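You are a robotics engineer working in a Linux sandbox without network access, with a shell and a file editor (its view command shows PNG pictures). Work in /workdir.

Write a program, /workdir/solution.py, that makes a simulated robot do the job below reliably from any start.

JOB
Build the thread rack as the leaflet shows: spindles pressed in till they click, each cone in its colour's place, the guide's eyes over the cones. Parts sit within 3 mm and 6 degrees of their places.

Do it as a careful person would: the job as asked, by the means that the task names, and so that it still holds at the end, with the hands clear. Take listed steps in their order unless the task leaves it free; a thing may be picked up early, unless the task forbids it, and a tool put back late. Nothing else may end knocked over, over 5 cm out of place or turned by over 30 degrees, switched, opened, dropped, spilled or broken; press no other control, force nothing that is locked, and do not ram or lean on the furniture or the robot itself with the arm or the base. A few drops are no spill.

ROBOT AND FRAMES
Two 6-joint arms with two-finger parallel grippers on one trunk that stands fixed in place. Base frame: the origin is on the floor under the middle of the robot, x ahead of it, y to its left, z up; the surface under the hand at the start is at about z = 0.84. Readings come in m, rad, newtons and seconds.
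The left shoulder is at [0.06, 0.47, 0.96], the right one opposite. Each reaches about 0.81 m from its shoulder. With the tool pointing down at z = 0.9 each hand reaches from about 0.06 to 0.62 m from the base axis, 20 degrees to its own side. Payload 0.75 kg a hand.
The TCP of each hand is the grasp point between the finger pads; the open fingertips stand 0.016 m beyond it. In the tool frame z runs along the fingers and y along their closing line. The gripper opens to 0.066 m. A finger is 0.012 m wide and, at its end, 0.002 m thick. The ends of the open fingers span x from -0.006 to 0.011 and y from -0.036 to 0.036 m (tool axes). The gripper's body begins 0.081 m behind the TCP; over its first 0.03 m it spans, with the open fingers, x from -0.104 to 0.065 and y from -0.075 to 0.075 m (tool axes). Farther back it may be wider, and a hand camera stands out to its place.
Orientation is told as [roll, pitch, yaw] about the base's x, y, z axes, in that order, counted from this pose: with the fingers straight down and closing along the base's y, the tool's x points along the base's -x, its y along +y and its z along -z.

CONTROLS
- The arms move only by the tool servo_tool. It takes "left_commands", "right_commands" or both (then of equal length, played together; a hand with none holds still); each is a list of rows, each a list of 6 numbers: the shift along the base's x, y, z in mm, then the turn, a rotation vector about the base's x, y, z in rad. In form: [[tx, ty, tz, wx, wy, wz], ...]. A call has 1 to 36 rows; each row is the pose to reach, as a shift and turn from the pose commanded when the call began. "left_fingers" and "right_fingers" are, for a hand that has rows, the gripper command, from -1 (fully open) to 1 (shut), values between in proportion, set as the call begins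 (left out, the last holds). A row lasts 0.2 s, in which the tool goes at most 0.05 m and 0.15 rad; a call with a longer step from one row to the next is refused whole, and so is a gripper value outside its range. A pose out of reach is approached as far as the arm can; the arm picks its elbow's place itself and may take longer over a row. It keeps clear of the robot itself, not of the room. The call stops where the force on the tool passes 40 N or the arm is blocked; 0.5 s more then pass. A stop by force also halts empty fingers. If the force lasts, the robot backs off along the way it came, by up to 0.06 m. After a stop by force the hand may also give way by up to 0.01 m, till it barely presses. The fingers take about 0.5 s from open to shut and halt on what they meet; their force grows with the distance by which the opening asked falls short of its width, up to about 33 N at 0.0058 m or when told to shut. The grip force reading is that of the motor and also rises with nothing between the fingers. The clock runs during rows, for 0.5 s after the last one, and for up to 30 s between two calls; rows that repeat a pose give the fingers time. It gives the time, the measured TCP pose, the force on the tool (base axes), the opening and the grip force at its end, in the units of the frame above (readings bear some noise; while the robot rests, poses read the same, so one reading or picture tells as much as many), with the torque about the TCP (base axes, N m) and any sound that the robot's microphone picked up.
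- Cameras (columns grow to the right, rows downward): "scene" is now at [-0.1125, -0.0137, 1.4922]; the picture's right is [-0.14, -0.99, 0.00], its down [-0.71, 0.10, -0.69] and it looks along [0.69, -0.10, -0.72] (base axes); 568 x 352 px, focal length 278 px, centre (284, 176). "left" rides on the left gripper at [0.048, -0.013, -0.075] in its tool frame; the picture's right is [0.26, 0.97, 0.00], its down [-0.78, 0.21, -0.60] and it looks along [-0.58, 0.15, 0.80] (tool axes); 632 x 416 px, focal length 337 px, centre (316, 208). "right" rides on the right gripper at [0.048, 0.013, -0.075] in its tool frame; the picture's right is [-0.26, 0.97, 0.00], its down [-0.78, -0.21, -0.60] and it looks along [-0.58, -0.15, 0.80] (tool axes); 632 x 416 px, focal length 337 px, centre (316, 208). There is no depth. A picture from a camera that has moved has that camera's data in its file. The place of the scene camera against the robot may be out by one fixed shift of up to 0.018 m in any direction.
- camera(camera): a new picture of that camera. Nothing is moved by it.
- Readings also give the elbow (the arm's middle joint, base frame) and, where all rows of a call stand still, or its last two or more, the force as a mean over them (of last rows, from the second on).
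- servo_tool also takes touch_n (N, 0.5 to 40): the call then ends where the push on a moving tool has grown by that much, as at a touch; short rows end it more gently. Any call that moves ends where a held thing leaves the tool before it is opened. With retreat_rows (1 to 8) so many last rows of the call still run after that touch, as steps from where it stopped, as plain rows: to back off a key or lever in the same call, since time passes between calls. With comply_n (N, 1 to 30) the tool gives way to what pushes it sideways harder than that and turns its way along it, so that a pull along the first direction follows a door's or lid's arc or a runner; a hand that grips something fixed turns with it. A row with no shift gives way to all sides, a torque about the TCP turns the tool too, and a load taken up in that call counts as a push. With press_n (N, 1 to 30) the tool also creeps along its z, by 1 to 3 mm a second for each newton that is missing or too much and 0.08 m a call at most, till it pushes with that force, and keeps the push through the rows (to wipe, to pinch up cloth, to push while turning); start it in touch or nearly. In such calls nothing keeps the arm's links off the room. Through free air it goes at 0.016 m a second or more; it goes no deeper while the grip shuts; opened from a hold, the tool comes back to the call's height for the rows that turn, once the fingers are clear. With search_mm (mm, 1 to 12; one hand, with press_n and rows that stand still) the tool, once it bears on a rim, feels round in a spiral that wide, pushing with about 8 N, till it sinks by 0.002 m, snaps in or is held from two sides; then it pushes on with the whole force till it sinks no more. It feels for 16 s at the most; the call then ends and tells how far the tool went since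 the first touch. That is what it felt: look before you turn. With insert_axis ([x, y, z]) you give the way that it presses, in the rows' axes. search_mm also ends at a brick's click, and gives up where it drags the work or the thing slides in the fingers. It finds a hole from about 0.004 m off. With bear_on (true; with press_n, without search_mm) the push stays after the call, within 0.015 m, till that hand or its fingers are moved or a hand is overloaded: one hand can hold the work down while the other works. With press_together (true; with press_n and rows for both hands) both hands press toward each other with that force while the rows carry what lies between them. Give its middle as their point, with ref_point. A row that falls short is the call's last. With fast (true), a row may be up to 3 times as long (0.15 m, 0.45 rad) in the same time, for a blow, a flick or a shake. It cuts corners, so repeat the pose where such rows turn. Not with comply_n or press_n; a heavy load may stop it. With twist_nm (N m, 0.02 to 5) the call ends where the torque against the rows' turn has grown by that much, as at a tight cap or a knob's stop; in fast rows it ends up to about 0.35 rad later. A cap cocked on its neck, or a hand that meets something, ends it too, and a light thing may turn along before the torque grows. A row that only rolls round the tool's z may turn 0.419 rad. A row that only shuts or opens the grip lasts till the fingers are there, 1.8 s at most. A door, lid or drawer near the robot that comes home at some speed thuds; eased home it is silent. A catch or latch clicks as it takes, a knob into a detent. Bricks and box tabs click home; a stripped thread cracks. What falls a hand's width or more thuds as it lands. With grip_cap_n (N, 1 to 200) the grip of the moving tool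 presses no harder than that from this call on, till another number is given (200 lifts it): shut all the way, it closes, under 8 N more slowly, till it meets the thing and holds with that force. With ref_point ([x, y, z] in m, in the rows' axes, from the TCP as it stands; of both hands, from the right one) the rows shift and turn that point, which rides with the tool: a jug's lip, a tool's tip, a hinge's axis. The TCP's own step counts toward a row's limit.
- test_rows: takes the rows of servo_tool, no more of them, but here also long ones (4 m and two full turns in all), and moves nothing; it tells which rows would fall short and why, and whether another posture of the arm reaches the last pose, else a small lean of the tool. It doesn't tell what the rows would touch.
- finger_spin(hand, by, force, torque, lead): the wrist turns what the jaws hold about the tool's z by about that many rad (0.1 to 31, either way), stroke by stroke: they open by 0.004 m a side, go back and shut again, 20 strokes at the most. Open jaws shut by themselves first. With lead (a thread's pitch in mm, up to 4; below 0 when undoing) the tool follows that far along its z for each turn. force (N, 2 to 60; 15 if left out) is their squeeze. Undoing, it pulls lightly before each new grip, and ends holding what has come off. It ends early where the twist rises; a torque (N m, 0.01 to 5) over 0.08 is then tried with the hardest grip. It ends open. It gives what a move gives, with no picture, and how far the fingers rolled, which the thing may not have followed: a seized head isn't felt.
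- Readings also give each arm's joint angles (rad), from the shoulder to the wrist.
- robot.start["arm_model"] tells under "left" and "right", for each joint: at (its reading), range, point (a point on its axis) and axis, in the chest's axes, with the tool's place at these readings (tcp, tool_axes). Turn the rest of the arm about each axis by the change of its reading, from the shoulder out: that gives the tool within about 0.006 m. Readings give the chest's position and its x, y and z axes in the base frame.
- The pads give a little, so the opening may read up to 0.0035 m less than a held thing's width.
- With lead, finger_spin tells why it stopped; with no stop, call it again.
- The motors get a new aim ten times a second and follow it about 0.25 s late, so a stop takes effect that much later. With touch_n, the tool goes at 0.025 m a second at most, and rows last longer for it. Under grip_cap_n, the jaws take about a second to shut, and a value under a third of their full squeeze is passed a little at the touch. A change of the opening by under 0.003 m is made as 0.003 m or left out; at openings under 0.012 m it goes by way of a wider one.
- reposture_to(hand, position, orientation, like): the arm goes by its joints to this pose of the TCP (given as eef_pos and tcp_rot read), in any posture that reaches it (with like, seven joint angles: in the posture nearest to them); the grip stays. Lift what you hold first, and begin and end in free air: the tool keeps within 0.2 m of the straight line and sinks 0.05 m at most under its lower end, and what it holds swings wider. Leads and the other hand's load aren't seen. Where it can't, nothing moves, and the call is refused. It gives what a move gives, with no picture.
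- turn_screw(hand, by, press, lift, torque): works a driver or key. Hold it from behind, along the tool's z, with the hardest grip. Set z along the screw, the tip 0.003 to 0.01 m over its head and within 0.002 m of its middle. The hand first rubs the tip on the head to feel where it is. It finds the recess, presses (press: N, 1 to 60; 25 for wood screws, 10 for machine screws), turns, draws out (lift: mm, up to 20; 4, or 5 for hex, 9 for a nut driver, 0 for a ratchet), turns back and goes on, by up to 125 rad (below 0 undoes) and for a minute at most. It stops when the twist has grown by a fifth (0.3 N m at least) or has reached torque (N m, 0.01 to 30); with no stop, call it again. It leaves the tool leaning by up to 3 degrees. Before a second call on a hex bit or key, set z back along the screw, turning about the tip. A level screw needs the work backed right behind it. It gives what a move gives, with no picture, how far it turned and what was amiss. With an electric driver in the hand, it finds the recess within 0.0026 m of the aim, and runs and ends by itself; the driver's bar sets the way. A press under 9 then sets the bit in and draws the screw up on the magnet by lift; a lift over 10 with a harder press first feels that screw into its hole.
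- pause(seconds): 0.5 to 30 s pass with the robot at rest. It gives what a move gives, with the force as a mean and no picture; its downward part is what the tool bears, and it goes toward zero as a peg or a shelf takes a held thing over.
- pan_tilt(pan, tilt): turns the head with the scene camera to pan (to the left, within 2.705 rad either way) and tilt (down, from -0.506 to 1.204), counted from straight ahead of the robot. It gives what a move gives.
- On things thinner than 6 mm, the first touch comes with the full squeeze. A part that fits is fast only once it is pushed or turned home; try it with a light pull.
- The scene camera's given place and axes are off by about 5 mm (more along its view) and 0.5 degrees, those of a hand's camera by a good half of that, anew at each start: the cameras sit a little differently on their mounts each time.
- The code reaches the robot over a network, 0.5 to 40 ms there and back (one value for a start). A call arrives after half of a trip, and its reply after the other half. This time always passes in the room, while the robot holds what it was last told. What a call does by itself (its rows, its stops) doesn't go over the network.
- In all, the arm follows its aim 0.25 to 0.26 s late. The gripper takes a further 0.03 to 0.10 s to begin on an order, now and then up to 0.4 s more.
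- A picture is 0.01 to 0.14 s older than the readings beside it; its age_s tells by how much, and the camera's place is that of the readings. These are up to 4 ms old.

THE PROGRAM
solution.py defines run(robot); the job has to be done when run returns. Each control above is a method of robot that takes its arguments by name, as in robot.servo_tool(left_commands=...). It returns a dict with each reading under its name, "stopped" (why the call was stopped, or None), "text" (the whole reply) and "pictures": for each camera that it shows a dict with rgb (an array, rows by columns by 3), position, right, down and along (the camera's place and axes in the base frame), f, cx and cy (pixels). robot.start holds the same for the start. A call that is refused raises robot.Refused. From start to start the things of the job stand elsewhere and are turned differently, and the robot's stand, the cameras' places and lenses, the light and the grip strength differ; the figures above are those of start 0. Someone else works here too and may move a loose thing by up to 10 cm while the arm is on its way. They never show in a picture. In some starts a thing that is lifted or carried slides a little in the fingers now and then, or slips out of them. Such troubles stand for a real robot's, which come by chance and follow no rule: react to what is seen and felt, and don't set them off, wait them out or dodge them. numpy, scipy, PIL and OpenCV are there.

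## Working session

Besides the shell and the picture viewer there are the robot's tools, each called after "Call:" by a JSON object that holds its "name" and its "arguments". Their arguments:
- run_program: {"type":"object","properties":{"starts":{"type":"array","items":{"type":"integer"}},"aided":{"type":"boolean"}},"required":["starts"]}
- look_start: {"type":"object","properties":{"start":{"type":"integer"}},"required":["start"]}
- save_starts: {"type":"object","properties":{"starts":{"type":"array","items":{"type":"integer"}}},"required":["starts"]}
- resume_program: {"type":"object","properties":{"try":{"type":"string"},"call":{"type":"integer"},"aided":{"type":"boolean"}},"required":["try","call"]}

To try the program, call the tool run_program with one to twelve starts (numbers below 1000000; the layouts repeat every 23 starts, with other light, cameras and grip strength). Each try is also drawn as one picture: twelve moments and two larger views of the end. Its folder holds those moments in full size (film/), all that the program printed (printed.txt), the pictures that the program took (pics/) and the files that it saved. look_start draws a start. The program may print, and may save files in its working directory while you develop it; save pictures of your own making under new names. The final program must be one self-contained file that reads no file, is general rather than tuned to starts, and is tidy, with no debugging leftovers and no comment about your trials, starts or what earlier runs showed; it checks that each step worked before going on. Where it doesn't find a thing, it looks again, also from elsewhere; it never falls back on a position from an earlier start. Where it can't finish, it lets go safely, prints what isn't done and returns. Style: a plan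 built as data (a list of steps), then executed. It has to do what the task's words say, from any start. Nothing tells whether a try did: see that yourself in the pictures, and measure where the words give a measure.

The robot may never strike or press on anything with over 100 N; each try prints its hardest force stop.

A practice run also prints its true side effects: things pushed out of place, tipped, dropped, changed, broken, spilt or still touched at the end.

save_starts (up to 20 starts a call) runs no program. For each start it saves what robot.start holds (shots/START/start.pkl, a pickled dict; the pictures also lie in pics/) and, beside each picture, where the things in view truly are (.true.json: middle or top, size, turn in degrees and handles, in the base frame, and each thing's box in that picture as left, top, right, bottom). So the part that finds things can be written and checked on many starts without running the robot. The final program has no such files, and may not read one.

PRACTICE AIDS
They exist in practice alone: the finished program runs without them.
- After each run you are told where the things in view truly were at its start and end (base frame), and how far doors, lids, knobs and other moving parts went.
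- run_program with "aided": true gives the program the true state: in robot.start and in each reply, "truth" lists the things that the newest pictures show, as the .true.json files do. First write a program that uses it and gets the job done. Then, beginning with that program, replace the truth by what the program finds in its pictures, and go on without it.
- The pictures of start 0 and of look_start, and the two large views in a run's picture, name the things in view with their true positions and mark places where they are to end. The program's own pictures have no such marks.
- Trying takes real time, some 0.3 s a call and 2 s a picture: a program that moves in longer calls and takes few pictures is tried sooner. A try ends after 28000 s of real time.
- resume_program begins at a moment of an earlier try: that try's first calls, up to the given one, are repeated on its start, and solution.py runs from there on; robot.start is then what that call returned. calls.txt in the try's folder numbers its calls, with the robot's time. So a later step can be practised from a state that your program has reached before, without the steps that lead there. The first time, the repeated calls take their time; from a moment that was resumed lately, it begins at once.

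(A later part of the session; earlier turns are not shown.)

```bash
cd /workdir; sed -n 2010,2460p solution.py
```

```text
FEELING_ROUND = [np.zeros(3)] + [rot(Z, 2.4 * i)[:, X] * 0.55 * math.sqrt(i) for i in range(1, 10)]


class Handler(Planner):
    """Carries out the planner's ways, and checks each move by sight and feel."""

    def grasp(self, thing, leg):
        """Closes the fingers on a thing, after two looks at it. Tells whether it was still where it had been."""
        arm, grip, planned, middle = leg.arm, leg.hold.grip, thing.pose, thing.middle
        hold, opening = inverse(planned) @ leg.source.best(leg.index)[1], grip.opening * MM
        ends = arm.reachable([backed(planned @ hold, STANDOFF), planned @ hold])
        self.failures[arm].append(ends[1])
        self.make_way(arm, ends, opening)
        self.travel(arm, ends[0], opening)
        arm.way_out = backed(planned @ hold, STANDOFF)
        if thing.parent is None:
            thing.loosen(NUDGED_DOUBT, pose(middle))
        for distance in (18 * MM, None):
            self.look(arm, thing)
            swung = norm(gap(planned, thing.pose)[3:]) > 15 * DEG
            if not thing.known or norm(thing.middle - middle) > 12 * MM or swung:
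                self.failures[arm].pop()
                self.back_out(arm)
                return False
            if distance:
                arm.slide(backed(thing.pose @ hold, distance))
        goal = lifted(thing.pose @ hold, -grip.dip * MM)
        if not arm.glide(goal, 6 * MM):
            raise Trouble(f"the fingers did not get round the {thing.name}")
        arm.settle(goal, np.array([2, 2, 1.3]) * MM)
        arm.grip = grip
        arm.set_fingers(0)
        if not -6 < arm.width / MM - grip.width < 3:
            thing.missing = thing.parent not in self.arms
            raise Trouble(f"the fingers did not close on the {thing.name}")
        miss = gap(np.eye(4), inverse(arm.pose) @ thing.pose @ hold) * [1, 0, 1, 0, 1, 0]
        thing.put(arm.pose @ small_move(miss) @ inverse(hold), GRIPPED_DOUBT, arm, arm.pose)
        arm.held, thing.mounted, thing.lost_at = thing, False, None
        self.failures[arm].pop()
        return True

    def pick(self, thing, leg):
        """Grips a thing and takes it up."""
        arm, host, stood = leg.arm, thing.parent, thing.pose
        if self.grasp(thing, leg):
            gripped = arm.tool(arm.planned)
            arm.way_out = lifted(gripped, leg.source.rise)
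            if not arm.glide(lifted(arm.way_out, -HOVER), 10 * MM):
                arm.glide(gripped, 5 * MM)
                self.let_go(arm, stood, SEATED_DOUBT, host)
                thing.may_move = host is not self.base
                raise Trouble(f"the {thing.name} is fast")
            self.back_out(arm)
            self.check(arm)

    def back_out(self, arm):
        """Returns from close work to free air."""
        goal, arm.way_out = arm.way_out, None
        if goal is not None:
            arm.slide(goal)

    def let_go(self, arm, where, deviations, parent=None, about=None):
        """Opens the fingers on a thing that stays at this pose, and draws them away."""
        thing, arm.held = arm.held, None
        thing.put(where, deviations, parent, about)
        self.open_and_leave(arm)

    def open_and_leave(self, arm):
        arm.way_out = backed(arm.tool(arm.planned), STANDOFF)
        arm.set_fingers(arm.grip.opening * MM)
        self.back_out(arm)

    def watch(self, arm, points, poses):
        """Brings the other hand's camera to where it sees these points while the arm works at these poses.
        Returns that hand, or None, which leaves the watching to the head."""
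        observer = arm.partner
        busy = [solid for q in arm.angles_for(poses) for solid in arm.solids(q, WIDEST)]
        q = self.vantage(observer, points, (0.17, 0.21, 0.26, 0.32, 0.4), 62 * DEG, self.obstacles() + busy)
        path = None if q is None else self.route(observer, q, WIDEST)
        if path is None:
            return None
        observer.follow(path, WIDEST)
        return observer

    def check(self, arm, *observers):
        """Looks at the thing in a hand, with that hand's camera and then with those of the observers."""
        thing, views = arm.held, []
        if not arm.gripping:
            raise Trouble(f"the {thing.name} has slipped out of the fingers")
        thing.loosen(CREEP_DOUBT, arm.pose)
        for eye in (arm, *observers):
            gripped, view = inverse(arm.pose) @ thing.pose, self.look(eye)
            if eye:
                self.refit_held(view, arm, gripped, views)
                views.append(view)

    def carrying(self, arm, where):
        """The tool's pose that brings the thing in the hand to this pose."""
        return where @ inverse(arm.held.pose) @ arm.pose

    def carry(self, arm, where, *later):
        """Takes the thing in a hand to a pose, with the other arm clear of it and of the later poses of the tool."""
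        self.make_way(arm, arm.angles_for([self.carrying(arm, where), *later]), WIDEST)
        self.travel(arm, arm.reachable(self.carrying(arm, where)))

    def set_down(self, arm, where):
        self.carry(arm, lifted(where, HOVER), self.carrying(arm, where))
        self.check(arm)
        arm.way_out = self.carrying(arm, lifted(where, HOVER))
        arm.glide(self.carrying(arm, lifted(where, -1 * MM)), 5 * MM)
        middle = arm.held.middle
        self.let_go(arm, *self.resting(arm.held.shape, where[:3, :3], middle), about=pose(middle))
        self.look(arm)

    def hand_over(self, giver, where, seat):
        """Holds a thing out at this pose, where the other hand takes it."""
        thing = giver.held
        self.carry(giver, where)
        self.check(giver)
        leg = self.takeover(thing, giver, giver.q, thing.pose, self.targets(thing, seat))
        if leg.cost == np.inf:
            self.failures[giver].append(giver.q)
            raise Trouble(f"the {thing.name} cannot be handed over")
        if self.grasp(thing, leg):
            giver.held = leg.arm.way_out = None
            self.open_and_leave(giver)
            self.check(leg.arm)

    def fetch(self, things, seat):
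        """Gets one of these things into a hand that can mount it, first of all one that sits badly in the seat.
        Returns the arm, and the seat turned to suit it."""
        for _ in range(10):
            chosen = [thing for thing in things if thing.parent in (*self.arms, seat.host)] or things
            for needed in ([seat.host], chosen):
                if not any(thing.known for thing in needed):
                    self.search(needed)
                if not any(thing.known for thing in needed):
                    raise Trouble(f"the {needed[0].name} is nowhere to be seen")
            legs = self.plan_legs([thing for thing in chosen if thing.known], seat)
            leg, thing = legs[0], legs[0].source.thing
            if cost_of(legs) == np.inf:
                self.clear_the_way(thing, seat)
            elif thing.parent not in self.arms:
                self.pick(thing, leg)
            elif len(legs) == 1:
                return leg.arm, dataclasses.replace(seat, offset=inverse(seat.host.pose) @ leg.end)
            elif leg.target.rise:
                self.set_down(leg.arm, leg.end)
            else:
                self.hand_over(leg.arm, leg.end, seat)
        raise Trouble(f"the {things[0].name} could not be fetched")

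    def clear_the_way(self, thing, seat):
        """Moves a loose part aside that keeps the hands from a thing."""
        loose = [other for other in self.located if other.kind.grips and not other.mounted and other is not thing]
        for other in sorted(loose, key=lambda other: norm(other.middle - thing.middle) - other.shape.height)[:3]:
            if thing.parent not in self.arms and cost_of(self.plan_legs([thing], seat, other)) < np.inf:
                return self.put_aside(other, thing.middle)
        if thing.parent not in self.arms:
            thing.seen_close = False
            self.make_sure_of(thing)
        raise Trouble(f"no hand can take the {thing.name} to its place")

    def put_aside(self, thing, shunned=None, drop=0.0):
        """Sets a thing down in a free spot, from where it can be taken again, or lets go this far above one."""
        for _ in range(3):
            sources, legs = self.sources(thing), []
            for spot in self.free_spots(thing, shunned):
                legs.append(self.leg_to(thing, sources, lifted(spot, drop), HOVER, (False, True)))
                if sum(leg.cost < np.inf for leg in legs) == 4:
                    break
            if not legs or cheapest(legs).cost == np.inf:
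                break
            leg = cheapest(legs)
            if leg.arm.held is thing:
                return self.set_down(leg.arm, leg.end)
            self.pick(thing, leg)
        raise Trouble(f"the {thing.name} cannot be put aside")

    def enter(self, arm, seat):
        """Lines the thing in a hand up over its seat and lets it in a little way. Returns the watching arm."""
        def tool(height, aside=0):
            return self.carrying(arm, moved(seat.pose, UP * (seat.depth + height) + aside))

        def confirm():
            change = gap(poses[0], tool(HOVER))
            if not seat.host.known or norm(change[:3]) > 15 * MM or norm(change[3:]) > 9 * DEG:
                raise Trouble(f"the {thing.name} or its place has moved")

        thing, poses = arm.held, [tool(HOVER), tool(-seat.depth), backed(tool(-seat.depth), STANDOFF)]
        self.carry(arm, lifted(seat.pose, seat.depth + HOVER), *poses)
        self.failures[arm].append(arm.q)
        mouth, entry = lifted(seat.pose, seat.depth)[:3, 3], min(14 * MM, 0.55 * seat.depth)
        observer = self.watch(arm, mouth + np.outer([2, 10, 20, 35], UP) * MM, poses)
        self.check(arm, observer)
        arm.heard = ""
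        for aside in np.array(FEELING_ROUND) * seat.play:
            confirm()
            arm.way_out = tool(HOVER)
            arm.glide(tool(8 * MM, aside), 4.5 * MM)
            self.check(arm, observer)
            confirm()
            arm.glide(tool(2.5 * MM, aside), 2.5 * MM)
            arm.settle(tool(2.5 * MM, aside), np.array([0.7 * seat.play, 0.7 * seat.play, 5 * MM]))
            went_down = arm.glide(tool(-entry, aside), 2.7 * MM)
            if arm.clicked:
                return observer
            if went_down:
                thing.loosen(KNOCKED_DOUBT, arm.pose)
                self.check(arm, observer)
                foot = apply(inverse(seat.pose), thing.pose[:3, 3])
                if foot[Z] < seat.depth - 0.5 * entry and norm(foot[:2]) < 2 * seat.play + 1.5 * MM:
                    return observer
            arm.glide(tool(HOVER), 6 * MM)
            thing.loosen(KNOCKED_DOUBT, arm.pose)
            self.check(arm, observer)
        raise Trouble(f"the {thing.name} does not go in")

    def press(self, arm, seat):
        """Pushes the thing in a hand down, harder and harder, till it snaps in or slides in the fingers."""
        tool = self.carrying(arm, seat.pose)
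        for force in seat.forces:
            if arm.clicked or arm.pose[Z, 3] < tool[Z, 3] - 4 * MM:
                break
            arm.push(tool, seat.pose[:3, 3], force)
        if seat.forces:
            arm.push(tool, seat.pose[:3, 3], 4)

    def mount(self, things, seat):
        """Fetches one of these things and puts it in its seat. Returns the thing."""
        arm, turned_seat = self.fetch(things, seat)
        thing, observer = arm.held, self.enter(arm, turned_seat)
        if not arm.clicked:
            arm.glide(self.carrying(arm, lifted(turned_seat.pose, 1 * MM)), 7 * MM)
        self.press(arm, turned_seat)
        self.leave_in_seat(arm, seat, observer)
        return thing

    def leave_in_seat(self, arm, seat, observer):
        """Lets go of a thing that is down in its seat, and makes sure that it stays there."""
        thing, host = arm.held, seat.host
        if seat.tips:
            toward_its_weight = -0.7 * MM * seat.pose[:3, X]
            arm.settle(moved(arm.pose, seat.off_plumb(thing) + toward_its_weight), np.array([0.6, 0.6, 5]) * MM)
            host.put(host.parent.pose @ host.offset, LEANING_DOUBT, host.parent)
        for covered in self.things:
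            covered.may_move &= not (covered.mounted and (covered.parent is host or covered is host))
        thing.depth, thing.mounted, thing.may_move = seat.depth, True, not (seat.clicks and arm.clicked)
        self.let_go(arm, seat.pose, SEATED_DOUBT if thing.may_move else CLICKED_DOUBT, host)
        self.base.loosen(NUDGED_DOUBT / 2)
        views = [self.look(observer), self.look(arm)]
        thing.mounted, thing.missing = False, thing.may_move and not any(view.sees(thing) for view in views)
        if not self.is_seated(thing, seat):
            raise Trouble(f"the {thing.name} has not gone home")

    def straighten(self, thing, seat):
        """Grips a thing in its seat again, as long as the host under it leans."""
        for _ in range(3):
            if norm(seat.off_plumb(thing)) < 2 * MM:
                return
            leg = self.leg_to(thing, self.sources(thing), thing.pose, 0)
            if leg.cost < np.inf and self.grasp(thing, leg):
                leg.arm.way_out = lifted(leg.arm.pose, leg.source.rise)
                self.check(leg.arm)
                self.leave_in_seat(leg.arm, seat, None)
        if norm(seat.off_plumb(thing)) > 3 * MM:
            raise Trouble(f"the {seat.host.name} leans")

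    @staticmethod
    def is_seated(thing, seat):
        if thing.missing or thing.offset is None or isinstance(thing.parent, Arm) or (seat.clicks and thing.may_move):
            return False
        return norm(thing.pose[:3, 3] - seat.pose[:3, 3]) < 3 * MM and lean(inverse(seat.pose) @ thing.pose) < 5 * DEG

    def recover(self, seats):
        """Gets the hands into free air after a mishap, and notes what they have lost."""
        for arm in self.arms:
            if arm.held and not arm.gripping:
                self.note_fall(arm, seats)
            with contextlib.suppress(*self.mishaps):
                if arm.way_out is not None and not arm.held and arm.grip and arm.width < (arm.grip.opening - 3) * MM:
                    arm.set_fingers(arm.grip.opening * MM)
                self.back_out(arm)
            with contextlib.suppress(*self.mishaps):
                arm.reset_aim()

    def note_fall(self, arm, seats):
        """Takes a thing that has left a hand to be straight below, perhaps in one of these seats, till it is seen."""
        thing, arm.held = arm.held, None
        seat = min(seats, key=lambda seat: norm((thing.pose[:3, 3] - seat.pose[:3, 3])[:2]))
        if norm((thing.pose[:3, 3] - seat.pose[:3, 3])[:2]) < 6 * MM:
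            thing.put(seat.pose, SEATED_DOUBT, seat.host)
            thing.depth = seat.depth
        else:
            thing.put(*self.resting(thing.shape, rot(Z, heading(thing.pose[:3, X])), thing.middle))
        thing.missing, thing.lost_at = True, thing.middle
        self.robot.pause(seconds=2)


# ---------------------------------------------------------------------------
# The job
# ---------------------------------------------------------------------------
HEAD_TURNS = [(-0.1, 0.9), (-0.1, 0.8), (0.1, 1.0), (-0.3, 0.9), (0.3, 0.85)]
TRIES = 8
SURVEY_SPOTS = [((0, 250), 0.2), ((-50, 420), 0.1), ((30, 60), 0.5)]


@dataclasses.dataclass(frozen=True)
class Step:
    part: str
    place: str


KIT = ([("base", BASE_KIND, 1)] + [(colour + " cone", kind, 1) for colour, kind in CONE_KINDS.items()]
       + [("pad", PAD_KIND, 3), ("holder", HOLDER_KIND, 3), ("spindle", SPINDLE_KIND, 3),
          ("guide", GUIDE_KIND, 1), ("mast", MAST_KIND, 1)])
PLAN = ([Step("spindle", place) for place in ("right", "middle", "left")]
        + [Step("pad", place) for place in ("right", "middle", "left")]
        + [Step("holder", place) for place in ("left", "middle", "right")]
        + [Step("red cone", "left"), Step("yellow cone", "middle"), Step("blue cone", "right"),
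           Step("mast", "socket"), Step("guide", "socket")])


def at(x, y, z=0):
    return pose(np.array([x, y, z]) * MM)


class Job(Handler):
    """The kit, and how far the plan has got."""

    def __init__(self, robot):
        super().__init__(robot)
        for name, kind, count in KIT:
            for _ in range(count):
                self.add(name, kind)
        (self.base,), (self.mast,), self.done = self.named("base"), self.named("mast"), {}
        self.stands = {rod: Seat(self.add("stand", Kind(shape)), pose(), shape.height, 1 * MM)
                       for rod, shape in zip(self.named("spindle") + [self.mast], 3 * [STAND] + [MAST_BLOCK])}

    def named(self, name):
        return [thing for thing in self.things if thing.name == name]

    def map_table(self, view):
        """Locates the stands on the board, with the parts in them, and then all the loose parts."""
        for (rod, stand), place in zip(self.stands.items(), STAND_PLACES + [MAST_BLOCK_PLACE]):
            stand.host.put(self.board.pose @ at(*place), doubts(0.1, 0.1), self.board)
            rod.put(stand.pose, doubts(0.2, 0.5), stand.host)
            rod.depth = stand.depth
        self.study(view, self.located, [self.board])
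        self.furniture[1:] = [(TABLE_TOP, self.board.pose), (LEAFLET, self.board.pose)]
        self.balance(view)
        self.seek(view)

    def survey(self):
        """Finds all parts with the head, and then looks at them with both hands, which also calibrates these."""
        for arm in self.arms:
            arm.reset_aim()
            arm.follow(joint_path(arm, [arm.q, arm.q + [0, -0.25, 0, 0, 0, 0]]))
            self.park(arm)
        for pan, tilt in HEAD_TURNS:
            self.turn_head(pan, tilt)
            view = self.snapshot(None)
            if self.find_board(view):
                break
        else:
            raise Trouble("the kit's board is not in sight")
        self.map_table(view)
        for arm in self.arms:
            for (x, y), steepness in SURVEY_SPOTS:
                self.inspect(arm, apply(self.board.pose, np.array([x, y * arm.side, 20]) * MM), steepness)
        for thing in self.things:
            if thing.kind.stances:
                self.make_sure_of(thing)

    def seat(self, step):
        """Where the part of a step belongs."""
        if step.part == "spindle":
            return Seat(self.base, at(*HOLE_PLACES[step.place], 3), 15 * MM, 1 * MM, tuple(range(8, 37, 3)), True)
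        if step.part == "mast":
            return Seat(self.base, at(*SOCKET_PLACE, 18), 26 * MM, 1.2 * MM, (6, 10))
        if step.part == "guide":
            return Seat(self.mast, at(0, 0, 180.5), 19.5 * MM, 1.5 * MM, (6,), tips=True)
        height = 15 if step.part == "pad" else 24
        return Seat(self.done[Step("spindle", step.place)], at(0, 0, height), (90 - height) * MM,
                    (3 if "cone" in step.part else 1.5) * MM)

    def next_step(self):
        """The first step that is not done, or whose part has left its seat since; None at the end of the plan."""
        self.board.loosen(NUDGED_DOUBT / 4)
        view = self.look()
        for step, thing in list(self.done.items()):
            if thing.may_move and view.misses(thing, 0.5, 15):
                print(f"{step.part}, {step.place}: no longer seen in its place")
                thing.mounted, thing.missing, thing.lost_at = False, True, thing.middle
                del self.done[step]
        return next((step for step in PLAN if step not in self.done), None)

    def carry_out(self, step):
        """Mounts one part, trying anew after a mishap."""
        seat = self.seat(step)
        things = [thing for thing in self.named(step.part) if not thing.mounted]
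        self.failures = {arm: [] for arm in self.arms}
        for tries_left in range(TRIES)[::-1]:
            try:
                for thing in things:
                    if not thing.known:
                        self.make_sure_of(thing)
                home = [thing for thing in things if self.is_seated(thing, seat)]
                thing = home[0] if home else self.mount(things, seat)
                if seat.tips:
                    self.straighten(thing, seat)
                self.done[step], thing.mounted = thing, True
                return
            except self.mishaps as trouble:
                print(f"{step.part}, {step.place}: {trouble}")
                self.recover([seat, *self.stands.values()])
                if not tries_left:
                    raise
                self.look()

    def finish(self):
        """Sets down what the hands still hold, as low as the fingers allow, and takes them away from the work."""
        for arm, drop in itertools.product(self.arms, np.array([0, 5, 10, 15]) * MM):
            try:
                if arm.held:
                    self.put_aside(arm.held, drop=drop)
            except self.mishaps:
                self.recover(self.stands.values())
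        for arm in self.arms * 2:
            with contextlib.suppress(*self.mishaps):
                self.park(arm)


def run(robot):
    job = Job(robot)
    try:
        job.survey()
        for step in itertools.islice(iter(job.next_step, None), len(PLAN) + TRIES):
            job.carry_out(step)
    except job.mishaps as trouble:
        print(f"Giving up: {trouble}")
    job.finish()
    undone = [f"{step.part} ({step.place})" for step in PLAN if step not in job.done]
    print("Not done: " + ", ".join(undone) if undone else "The thread rack is built.")
```

Call:
{"name": "run_program", "arguments": {"starts": [142,143,144,145,146,147,148,149,150,151,152,153], "aided": false}}

```text
start 142: the program ran to its end; ended at 1639 s after 791 calls; force stops 0; side effects: none; picture: runs/046_start142/film.png
truly, at the start (base frame, m): cone pad middle [0.365, 0.328, 0.855], turned -100.0 degrees; cone holder middle [0.414, -0.122, 0.869], turned -67.0 degrees; cone pad middle [0.461, 0.243, 0.855], turned -91.0 degrees; cone holder middle [0.541, -0.191, 0.869], turned 147.0 degrees; cone pad middle [0.54, 0.404, 0.844], turned -98.0 degrees; cone holder middle [0.65, -0.168, 0.869], turned 33.0 degrees; cone of thread middle [0.605, -0.27, 0.904], turned -90.0 degrees; cone of thread middle [0.441, -0.292, 0.904], turned 2.0 degrees; cone of thread middle [0.51, -0.27, 0.904], turned -90.0 degrees; square mast middle [0.56, 0.335, 0.951], turned -90.0 degrees; thread guide middle [0.42, 0.047, 0.862], turned -116.0 degrees; spindle middle [0.415, 0.19, 0.896], turned -90.0 degrees; spindle middle [0.51, 0.19, 0.896], turned -90.0 degrees; spindle middle [0.605, 0.19, 0.896], turned -90.0 degrees; thread kit board middle [0.51, 0.01, 0.86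], turned -90.0 degrees; thread rack base middle [0.575, 0.01, 0.873], turned -90.0 degrees
truly, at the end (base frame, m): cone pad middle [0.553, -0.075, 0.873], turned 52.0 degrees; cone pad middle [0.552, 0.095, 0.873], turned -34.0 degrees; cone pad middle [0.552, 0.011, 0.873], turned -9.0 degrees; cone of thread middle [0.553, 0.094, 0.931], turned -142.0 degrees; cone of thread middle [0.553, 0.01, 0.931], turned 61.0 degrees; cone of thread middle [0.553, -0.074, 0.931], turned 60.0 degrees; square mast middle [0.616, 0.01, 0.969], turned 0.0 degrees; thread guide middle [0.585, 0.01, 1.06], turned -90.0 degrees
The thread rack is built.

start 143: the program ran to its end; ended at 2127 s after 924 calls; force stops 0; side effects: none; picture: runs/046_start143/film.png
truly, at the start (base frame, m): cone pad middle [0.402, 0.228, 0.855], turned -126.0 degrees; cone holder middle [0.325, -0.241, 0.869], turned 83.0 degrees; cone pad middle [0.515, 0.149, 0.855], turned 145.0 degrees; cone holder middle [0.437, -0.269, 0.869], turned 11.0 degrees; cone pad middle [0.561, 0.307, 0.844], turned 30.0 degrees; cone holder middle [0.583, -0.267, 0.869], turned -90.0 degrees; cone of thread middle [0.555, -0.37, 0.904], turned -90.0 degrees; cone of thread middle [0.384, -0.337, 0.904], turned -93.0 degrees; cone of thread middle [0.46, -0.37, 0.904], turned -90.0 degrees; square mast middle [0.51, 0.235, 0.951], turned -90.0 degrees; thread guide middle [0.374, -0.09, 0.862], turned -90.0 degrees; spindle middle [0.365, 0.09, 0.896], turned -90.0 degrees; spindle middle [0.46, 0.09, 0.896], turned -90.0 degrees; spindle middle [0.555, 0.09, 0.896], turned -90.0 degrees; thread kit board middle [0.46, -0.09, 0.86], turned -90.0 degrees; thread rack base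 middle [0.525, -0.09, 0.873], turned -90.0 degrees
truly, at the end (base frame, m): cone pad middle [0.504, -0.175, 0.873], turned 45.0 degrees; cone pad middle [0.503, -0.09, 0.873], turned -14.0 degrees; cone pad middle [0.503, -0.005, 0.873], turned 39.0 degrees; cone of thread middle [0.503, -0.005, 0.931], turned 172.0 degrees; cone of thread middle [0.503, -0.09, 0.931], turned 94.0 degrees; cone of thread middle [0.504, -0.175, 0.931], turned 95.0 degrees; square mast middle [0.567, -0.089, 0.969], turned 0.0 degrees; thread guide middle [0.536, -0.09, 1.06], turned -90.0 degrees
The thread rack is built.

start 144: the program ran to its end; ended at 1557 s after 772 calls; force stops 0; side effects: none; picture: runs/046_start144/film.png
truly, at the start (base frame, m): cone pad middle [0.33, 0.185, 0.855], turned 132.0 degrees; cone holder middle [0.403, -0.267, 0.869], turned -94.0 degrees; cone pad middle [0.416, 0.251, 0.855], turned -73.0 degrees; cone holder middle [0.296, -0.24, 0.864], turned -165.0 degrees; cone pad middle [0.643, 0.212, 0.844], turned -150.0 degrees; cone holder middle [0.58, -0.3, 0.869], turned 104.0 degrees; cone of thread middle [0.555, -0.37, 0.904], turned -90.0 degrees; cone of thread middle [0.304, -0.523, 0.862], turned 1.0 degrees; cone of thread middle [0.407, -0.442, 0.904], turned 27.0 degrees; square mast middle [0.51, 0.235, 0.951], turned -90.0 degrees; thread guide middle [0.374, -0.09, 0.862], turned -90.0 degrees; spindle middle [0.365, 0.09, 0.896], turned -90.0 degrees; spindle middle [0.46, 0.09, 0.896], turned -90.0 degrees; spindle middle [0.555, 0.09, 0.896], turned -90.0 degrees; thread kit board middle [0.46, -0.09, 0.86], turned -90.0 degrees; thread rack base middle [0.525, -0.09, 0.873], turned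 -90.0 degrees
truly, at the end (base frame, m): cone pad middle [0.504, -0.176, 0.873], turned 122.0 degrees; cone pad middle [0.503, -0.09, 0.873], turned -141.0 degrees; cone pad middle [0.503, -0.005, 0.873], turned -179.0 degrees; cone of thread middle [0.502, -0.005, 0.931], turned -38.0 degrees; cone of thread middle [0.503, -0.09, 0.931], turned 115.0 degrees; cone of thread middle [0.503, -0.175, 0.931], turned -127.0 degrees; square mast middle [0.567, -0.09, 0.969], turned 0.0 degrees; thread guide middle [0.535, -0.09, 1.06], turned -90.0 degrees
The thread rack is built.

start 145: the program ran to its end; ended at 1762 s after 818 calls; force stops 0; side effects: none; picture: runs/046_start145/film.png
truly, at the start (base frame, m): cone pad middle [0.393, 0.264, 0.855], turned 87.0 degrees; cone holder middle [0.449, -0.176, 0.869], turned 168.0 degrees; cone pad middle [0.595, 0.219, 0.855], turned -161.0 degrees; cone holder middle [0.506, -0.211, 0.869], turned -4.0 degrees; cone pad middle [0.483, 0.314, 0.855], turned -4.0 degrees; cone holder middle [0.655, -0.225, 0.869], turned -21.0 degrees; cone of thread middle [0.605, -0.32, 0.904], turned -90.0 degrees; cone of thread middle [0.401, -0.327, 0.904], turned -25.0 degrees; cone of thread middle [0.51, -0.32, 0.904], turned -90.0 degrees; square mast middle [0.56, 0.285, 0.951], turned -90.0 degrees; thread guide middle [0.424, -0.04, 0.862], turned -90.0 degrees; spindle middle [0.415, 0.14, 0.896], turned -90.0 degrees; spindle middle [0.51, 0.14, 0.896], turned -90.0 degrees; spindle middle [0.605, 0.14, 0.896], turned -90.0 degrees; thread kit board middle [0.51, -0.04, 0.86], turned -90.0 degrees; thread rack base middle [0.575, -0.04, 0.873], turned -90.0 degrees
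truly, at the end (base frame, m): cone pad middle [0.553, -0.125, 0.873], turned 158.0 degrees; cone pad middle [0.553, 0.045, 0.873], turned 158.0 degrees; cone pad middle [0.553, -0.04, 0.873], turned -72.0 degrees; cone of thread middle [0.554, 0.045, 0.931], turned -153.0 degrees; cone of thread middle [0.552, -0.041, 0.931], turned 132.0 degrees; cone of thread middle [0.553, -0.126, 0.931], turned -112.0 degrees; square mast middle [0.617, -0.04, 0.969], turned -180.0 degrees; thread guide middle [0.586, -0.04, 1.061], turned -90.0 degrees
The thread rack is built.

start 146: the program ran to its end; ended at 2011 s after 903 calls; force stops 0; side effects: none; picture: runs/046_start146/film.png
truly, at the start (base frame, m): cone pad middle [0.4, 0.246, 0.855], turned -156.0 degrees; cone holder middle [0.494, -0.251, 0.869], turned -162.0 degrees; cone pad middle [0.591, 0.358, 0.844], turned -147.0 degrees; cone holder middle [0.371, -0.174, 0.869], turned 20.0 degrees; cone pad middle [0.662, 0.222, 0.855], turned 132.0 degrees; cone holder middle [0.623, -0.211, 0.869], turned -29.0 degrees; cone of thread middle [0.605, -0.32, 0.904], turned -90.0 degrees; cone of thread middle [0.383, -0.321, 0.904], turned -107.0 degrees; cone of thread middle [0.406, -0.48, 0.862], turned -157.0 degrees; square mast middle [0.56, 0.285, 0.951], turned -90.0 degrees; thread guide middle [0.424, -0.04, 0.862], turned -90.0 degrees; spindle middle [0.415, 0.14, 0.896], turned -90.0 degrees; spindle middle [0.51, 0.14, 0.896], turned -90.0 degrees; spindle middle [0.605, 0.14, 0.896], turned -90.0 degrees; thread kit board middle [0.51, -0.04, 0.86], turned -90.0 degrees; thread rack base middle [0.575, -0.04, 0.873], turned -90.0 degrees
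truly, at the end (base frame, m): cone pad middle [0.553, -0.125, 0.873], turned -115.0 degrees; cone pad middle [0.552, -0.04, 0.873], turned -76.0 degrees; cone pad middle [0.553, 0.046, 0.873], turned 46.0 degrees; cone of thread middle [0.553, 0.045, 0.931], turned -15.0 degrees; cone of thread middle [0.554, -0.039, 0.931], turned -16.0 degrees; cone of thread middle [0.553, -0.125, 0.931], turned -75.0 degrees; square mast middle [0.616, -0.04, 0.969], turned -90.0 degrees; thread guide middle [0.585, -0.041, 1.062], turned -90.0 degrees
The thread rack is built.

start 147: the program ran to its end; ended at 2016 s after 846 calls; force stops 1, the hardest at 40 N; side effects: ts holder1 on the floor; picture: runs/046_start147/film.png
truly, at the start (base frame, m): cone pad middle [0.454, 0.262, 0.855], turned -102.0 degrees; cone holder middle [0.365, -0.28, 0.869], turned -90.0 degrees; cone pad middle [0.354, 0.272, 0.855], turned -147.0 degrees; cone holder middle [0.52, -0.28, 0.869], turned -34.0 degrees; cone pad middle [0.578, 0.244, 0.855], turned 33.0 degrees; cone holder middle [0.59, -0.274, 0.869], turned 88.0 degrees; cone of thread middle [0.414, -0.349, 0.904], turned 78.0 degrees; cone of thread middle [0.318, -0.359, 0.904], turned 7.0 degrees; cone of thread middle [0.317, -0.531, 0.863], turned 4.0 degrees; square mast middle [0.51, 0.235, 0.951], turned -90.0 degrees; thread guide middle [0.374, -0.09, 0.862], turned -90.0 degrees; spindle middle [0.365, 0.09, 0.896], turned -90.0 degrees; spindle middle [0.46, 0.09, 0.896], turned -90.0 degrees; spindle middle [0.555, 0.09, 0.896], turned -90.0 degrees; thread kit board middle [0.46, -0.09, 0.86], turned -90.0 degrees; thread rack base middle [0.525, -0.09, 0.873], turned -90.0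 degrees
truly, at the end (base frame, m): cone pad middle [0.438, -0.108, 0.892], turned 52.0 degrees; cone pad middle [0.456, -0.192, 0.892], turned 16.0 degrees; cone holder middle [0.113, -0.138, 0.062], turned 126.0 degrees; cone pad middle [0.42, -0.025, 0.892], turned -141.0 degrees; cone holder middle [0.334, -0.238, 0.867], turned -54.0 degrees; cone of thread middle [0.415, -0.349, 0.904], turned 78.0 degrees; cone of thread middle [0.32, -0.356, 0.904], turned 7.0 degrees; cone of thread middle [0.287, -0.529, 0.863], turned -9.0 degrees; square mast middle [0.511, 0.234, 0.951], turned -90.0 degrees; thread guide middle [0.373, -0.091, 0.862], turned -90.0 degrees; spindle middle [0.461, -0.19, 0.917], turned -105.0 degrees; spindle middle [0.444, -0.107, 0.917], turned -140.0 degrees; spindle middle [0.426, -0.024, 0.917], turned -76.0 degrees
holder, left: the right arm was stopped: stopped in row 1 (right hand): the force on the tool passed its limit at 40 N (the readings are from after the stop); the commanded pose is now the measured one
holder, left: the holder has slipped out of the fingers
holder, middle: the holder or its place has moved
holder, middle: the spindle is nowhere to be seen
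holder, middle: the holder or its place has moved
holder, middle: the holder or its place has moved
holder, middle: the right arm does not reach
holder, middle: the holder or its place has moved
holder, middle: the holder or its place has moved
holder, middle: the right arm was stopped: stopped in row 1 (right hand): the held thing left the tool; the commanded pose is now the measured one
Giving up: the right arm was stopped: stopped in row 1 (right hand): the held thing left the tool; the commanded pose is now the measured one
Not done: holder (middle), holder (right), red cone (left), yellow cone (middle), blue cone (right), mast (socket), guide (socket)

start 148: the program ran to its end; ended at 2185 s after 968 calls; force stops 0; side effects: none; picture: runs/046_start148/film.png
truly, at the start (base frame, m): cone pad middle [0.405, 0.16, 0.855], turned 57.0 degrees; cone holder middle [0.351, -0.25, 0.869], turned 134.0 degrees; cone pad middle [0.504, 0.166, 0.855], turned 99.0 degrees; cone holder middle [0.468, -0.256, 0.869], turned 69.0 degrees; cone pad middle [0.413, 0.244, 0.855], turned -85.0 degrees; cone holder middle [0.554, -0.293, 0.869], turned -116.0 degrees; cone of thread middle [0.555, -0.37, 0.904], turned -90.0 degrees; cone of thread middle [0.395, -0.526, 0.863], turned -8.0 degrees; cone of thread middle [0.46, -0.37, 0.904], turned -90.0 degrees; square mast middle [0.51, 0.235, 0.951], turned -90.0 degrees; thread guide middle [0.377, -0.056, 0.862], turned -87.0 degrees; spindle middle [0.365, 0.09, 0.896], turned -90.0 degrees; spindle middle [0.46, 0.09, 0.896], turned -90.0 degrees; spindle middle [0.555, 0.09, 0.896], turned -90.0 degrees; thread kit board middle [0.46, -0.09, 0.86], turned -90.0 degrees; thread rack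 base middle [0.525, -0.09, 0.873], turned -90.0 degrees
truly, at the end (base frame, m): cone pad middle [0.503, -0.175, 0.873], turned 5.0 degrees; cone pad middle [0.503, -0.005, 0.873], turned -21.0 degrees; cone pad middle [0.503, -0.09, 0.873], turned -98.0 degrees; cone of thread middle [0.503, -0.005, 0.931], turned 170.0 degrees; cone of thread middle [0.503, -0.09, 0.931], turned -141.0 degrees; cone of thread middle [0.503, -0.175, 0.931], turned -95.0 degrees; square mast middle [0.567, -0.09, 0.969], turned 0.0 degrees; thread guide middle [0.536, -0.09, 1.06], turned -90.0 degrees
The thread rack is built.

start 149: the program ran to its end; ended at 1940 s after 812 calls; force stops 0; side effects: none; picture: runs/046_start149/film.png
truly, at the start (base frame, m): cone pad middle [0.335, 0.232, 0.855], turned -117.0 degrees; cone holder middle [0.387, -0.184, 0.869], turned 128.0 degrees; cone pad middle [0.613, 0.389, 0.844], turned 85.0 degrees; cone holder middle [0.46, -0.23, 0.869], turned -90.0 degrees; cone pad middle [0.508, 0.208, 0.855], turned 2.0 degrees; cone holder middle [0.575, -0.231, 0.869], turned -157.0 degrees; cone of thread middle [0.555, -0.32, 0.904], turned -90.0 degrees; cone of thread middle [0.352, -0.274, 0.904], turned 10.0 degrees; cone of thread middle [0.407, -0.387, 0.904], turned -170.0 degrees; square mast middle [0.51, 0.285, 0.951], turned -90.0 degrees; thread guide middle [0.374, -0.04, 0.862], turned -90.0 degrees; spindle middle [0.365, 0.14, 0.896], turned -90.0 degrees; spindle middle [0.46, 0.14, 0.896], turned -90.0 degrees; spindle middle [0.555, 0.14, 0.896], turned -90.0 degrees; thread kit board middle [0.46, -0.04, 0.86], turned -90.0 degrees; thread rack base middle [0.525, -0.04, 0.873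], turned -90.0 degrees
truly, at the end (base frame, m): cone pad middle [0.503, -0.125, 0.873], turned -17.0 degrees; cone pad middle [0.504, -0.04, 0.873], turned 155.0 degrees; cone pad middle [0.503, 0.045, 0.873], turned -118.0 degrees; cone of thread middle [0.504, 0.045, 0.931], turned -20.0 degrees; cone of thread middle [0.503, -0.04, 0.931], turned 165.0 degrees; cone of thread middle [0.503, -0.125, 0.931], turned 30.0 degrees; square mast middle [0.567, -0.04, 0.969], turned -89.0 degrees; thread guide middle [0.536, -0.04, 1.06], turned -89.0 degrees
The thread rack is built.

start 150: the program ran to its end; ended at 3928 s after 1133 calls; force stops 0; side effects: ts red on the floor; picture: runs/046_start150/film.png
truly, at the start (base frame, m): cone pad middle [0.4, 0.166, 0.855], turned -51.0 degrees; cone holder middle [0.369, -0.353, 0.869], turned -5.0 degrees; cone pad middle [0.307, 0.094, 0.855], turned -26.0 degrees; cone holder middle [0.432, -0.358, 0.869], turned -71.0 degrees; cone pad middle [0.614, 0.147, 0.854], turned -141.0 degrees; cone holder middle [0.552, -0.359, 0.869], turned -168.0 degrees; cone of thread middle [0.555, -0.47, 0.904], turned -90.0 degrees; cone of thread middle [0.316, -0.46, 0.904], turned -76.0 degrees; cone of thread middle [0.345, -0.643, 0.862], turned -159.0 degrees; square mast middle [0.51, 0.135, 0.951], turned -90.0 degrees; thread guide middle [0.374, -0.19, 0.862], turned -90.0 degrees; spindle middle [0.365, -0.01, 0.896], turned -90.0 degrees; spindle middle [0.46, -0.01, 0.896], turned -90.0 degrees; spindle middle [0.555, -0.01, 0.896], turned -90.0 degrees; thread kit board middle [0.46, -0.19, 0.86], turned -90.0 degrees; thread rack base middle [0.525, -0.19, 0.873], turned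 -90.0 degrees
truly, at the end (base frame, m): cone pad middle [0.503, -0.191, 0.873], turned -112.0 degrees; cone holder middle [0.503, -0.106, 0.896], turned 154.0 degrees; cone pad middle [0.504, -0.275, 0.873], turned 94.0 degrees; cone holder middle [0.504, -0.191, 0.896], turned -82.0 degrees; cone pad middle [0.504, -0.105, 0.873], turned -151.0 degrees; cone holder middle [0.504, -0.276, 0.896], turned -98.0 degrees; cone of thread middle [0.316, -0.46, 0.904], turned -76.0 degrees; cone of thread middle [0.345, -0.643, 0.862], turned -159.0 degrees; square mast middle [0.51, 0.135, 0.951], turned -90.0 degrees; thread guide middle [0.374, -0.19, 0.862], turned -90.0 degrees; spindle middle [0.503, -0.19, 0.899], turned -124.0 degrees; spindle middle [0.503, -0.105, 0.899], turned -149.0 degrees
red cone, left: the red cone is nowhere to be seen
red cone, left: the red cone is nowhere to be seen
red cone, left: the red cone is nowhere to be seen
red cone, left: the red cone is nowhere to be seen
red cone, left: the red cone is nowhere to be seen
red cone, left: the red cone is nowhere to be seen
red cone, left: the red cone is nowhere to be seen
red cone, left: the red cone is nowhere to be seen
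Giving up: the red cone is nowhere to be seen
Not done: red cone (left), yellow cone (middle), blue cone (right), mast (socket), guide (socket)

start 151: the program ran to its end; ended at 1900 s after 883 calls; force stops 0; side effects: none; picture: runs/046_start151/film.png
truly, at the start (base frame, m): cone pad middle [0.368, 0.303, 0.844], turned -176.0 degrees; cone holder middle [0.335, -0.305, 0.869], turned -70.0 degrees; cone pad middle [0.358, 0.211, 0.855], turned -168.0 degrees; cone holder middle [0.402, -0.252, 0.869], turned 25.0 degrees; cone pad middle [0.51, 0.099, 0.855], turned -142.0 degrees; cone holder middle [0.578, -0.341, 0.869], turned 171.0 degrees; cone of thread middle [0.555, -0.42, 0.904], turned -90.0 degrees; cone of thread middle [0.354, -0.587, 0.862], turned 180.0 degrees; cone of thread middle [0.324, -0.397, 0.904], turned -165.0 degrees; square mast middle [0.51, 0.185, 0.951], turned -90.0 degrees; thread guide middle [0.363, -0.111, 0.862], turned -104.0 degrees; spindle middle [0.365, 0.04, 0.896], turned -90.0 degrees; spindle middle [0.46, 0.04, 0.896], turned -90.0 degrees; spindle middle [0.555, 0.04, 0.896], turned -90.0 degrees; thread kit board middle [0.46, -0.14, 0.86], turned -90.0 degrees; thread rack base middle [0.525, -0.14, 0.873], turned -90.0 degrees
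truly, at the end (base frame, m): cone pad middle [0.501, -0.054, 0.873], turned -34.0 degrees; cone pad middle [0.503, -0.139, 0.873], turned 94.0 degrees; cone pad middle [0.503, -0.225, 0.873], turned -120.0 degrees; cone of thread middle [0.5, -0.054, 0.931], turned 177.0 degrees; cone of thread middle [0.503, -0.14, 0.931], turned -36.0 degrees; cone of thread middle [0.503, -0.225, 0.931], turned 173.0 degrees; square mast middle [0.566, -0.139, 0.969], turned 0.0 degrees; thread guide middle [0.535, -0.139, 1.06], turned -90.0 degrees
The thread rack is built.

start 152: the program ran to its end; ended at 1402 s after 794 calls; force stops 0; side effects: none; picture: runs/046_start152/film.png
truly, at the start (base frame, m): cone pad middle [0.499, 0.237, 0.855], turned 14.0 degrees; cone holder middle [0.419, -0.196, 0.869], turned -11.0 degrees; cone pad middle [0.502, 0.352, 0.844], turned 98.0 degrees; cone holder middle [0.361, -0.176, 0.869], turned -96.0 degrees; cone pad middle [0.38, 0.288, 0.855], turned 132.0 degrees; cone holder middle [0.477, -0.217, 0.869], turned 175.0 degrees; cone of thread middle [0.405, -0.398, 0.904], turned -31.0 degrees; cone of thread middle [0.428, -0.309, 0.904], turned 99.0 degrees; cone of thread middle [0.51, -0.32, 0.904], turned -90.0 degrees; square mast middle [0.56, 0.285, 0.951], turned -90.0 degrees; thread guide middle [0.424, -0.04, 0.862], turned -90.0 degrees; spindle middle [0.415, 0.14, 0.896], turned -90.0 degrees; spindle middle [0.51, 0.14, 0.896], turned -90.0 degrees; spindle middle [0.605, 0.14, 0.896], turned -90.0 degrees; thread kit board middle [0.51, -0.04, 0.86], turned -90.0 degrees; thread rack base middle [0.575, -0.04, 0.873], turned -90.0 degrees
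truly, at the end (base frame, m): cone pad middle [0.553, -0.04, 0.873], turned -5.0 degrees; cone pad middle [0.553, 0.045, 0.873], turned 148.0 degrees; cone pad middle [0.553, -0.125, 0.873], turned -146.0 degrees; cone of thread middle [0.553, 0.045, 0.931], turned -121.0 degrees; cone of thread middle [0.554, -0.04, 0.931], turned -109.0 degrees; cone of thread middle [0.554, -0.125, 0.931], turned -105.0 degrees; square mast middle [0.617, -0.04, 0.969], turned -180.0 degrees; thread guide middle [0.586, -0.04, 1.06], turned -90.0 degrees
The thread rack is built.

start 153: the program ran to its end; ended at 1758 s after 782 calls; force stops 0; side effects: none; picture: runs/046_start153/film.png
truly, at the start (base frame, m): cone pad middle [0.41, 0.157, 0.855], turned 74.0 degrees; cone holder middle [0.294, -0.3, 0.864], turned 71.0 degrees; cone pad middle [0.454, 0.277, 0.853], turned 72.0 degrees; cone holder middle [0.478, -0.255, 0.869], turned 135.0 degrees; cone pad middle [0.592, 0.263, 0.855], turned 61.0 degrees; cone holder middle [0.396, -0.24, 0.869], turned -89.0 degrees; cone of thread middle [0.555, -0.37, 0.904], turned -90.0 degrees; cone of thread middle [0.387, -0.33, 0.904], turned -173.0 degrees; cone of thread middle [0.46, -0.37, 0.904], turned -90.0 degrees; square mast middle [0.51, 0.235, 0.951], turned -90.0 degrees; thread guide middle [0.374, -0.09, 0.862], turned -90.0 degrees; spindle middle [0.365, 0.09, 0.896], turned -90.0 degrees; spindle middle [0.46, 0.09, 0.896], turned -90.0 degrees; spindle middle [0.555, 0.09, 0.896], turned -90.0 degrees; thread kit board middle [0.46, -0.09, 0.86], turned -90.0 degrees; thread rack base middle [0.525, -0.09, 0.873], turned -90.0 degrees
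truly, at the end (base frame, m): cone pad middle [0.504, -0.175, 0.873], turned 14.0 degrees; cone pad middle [0.503, -0.09, 0.873], turned 26.0 degrees; cone pad middle [0.503, -0.006, 0.873], turned 146.0 degrees; cone of thread middle [0.502, -0.005, 0.931], turned 170.0 degrees; cone of thread middle [0.503, -0.09, 0.931], turned 8.0 degrees; cone of thread middle [0.503, -0.175, 0.931], turned -95.0 degrees; square mast middle [0.567, -0.09, 0.969], turned 0.0 degrees; thread guide middle [0.536, -0.09, 1.06], turned -90.0 degrees
The thread rack is built.
```

```bash
cd /workdir; cp solution.py bak/solution046.py; cat runs/046_start147/printed.txt; ls runs/046_start147 runs/046_start147/pics | head -30; grep -n -i "stop\|thud\|left the" runs/046_start147/calls.txt | head -20; head -5 runs/046_start147/calls.txt
```

```text
holder, left: the right arm was stopped: stopped in row 1 (right hand): the force on the tool passed its limit at 40 N (the readings are from after the stop); the commanded pose is now the measured one
holder, left: the holder has slipped out of the fingers
holder, middle: the holder or its place has moved
holder, middle: the spindle is nowhere to be seen
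holder, middle: the holder or its place has moved
holder, middle: the holder or its place has moved
holder, middle: the right arm does not reach
holder, middle: the holder or its place has moved
holder, middle: the holder or its place has moved
holder, middle: the right arm was stopped: stopped in row 1 (right hand): the held thing left the tool; the commanded pose is now the measured one
Giving up: the right arm was stopped: stopped in row 1 (right hand): the held thing left the tool; the commanded pose is now the measured one
Not done: holder (middle), holder (right), red cone (left), yellow cone (middle), blue cone (right), mast (socket), guide (socket)
runs/046_start147:
calls.txt
film
film.png
pics
printed.txt
solution.py

runs/046_start147/pics:
000_left.json
000_left.png
000_right.json
000_right.png
000_scene.json
000_scene.png
010_scene.json
010_scene.png
014_left.json
014_left.png
017_left.json
017_left.png
019_left.json
019_left.png
022_right.json
022_right.png
024_right.json
024_right.png
027_right.json
027_right.png
028_scene.json
1 0.8 s reposture_to
2 2.5 s servo_tool
3 5.6 s servo_tool
4 6.3 s reposture_to
5 8.2 s servo_tool
```

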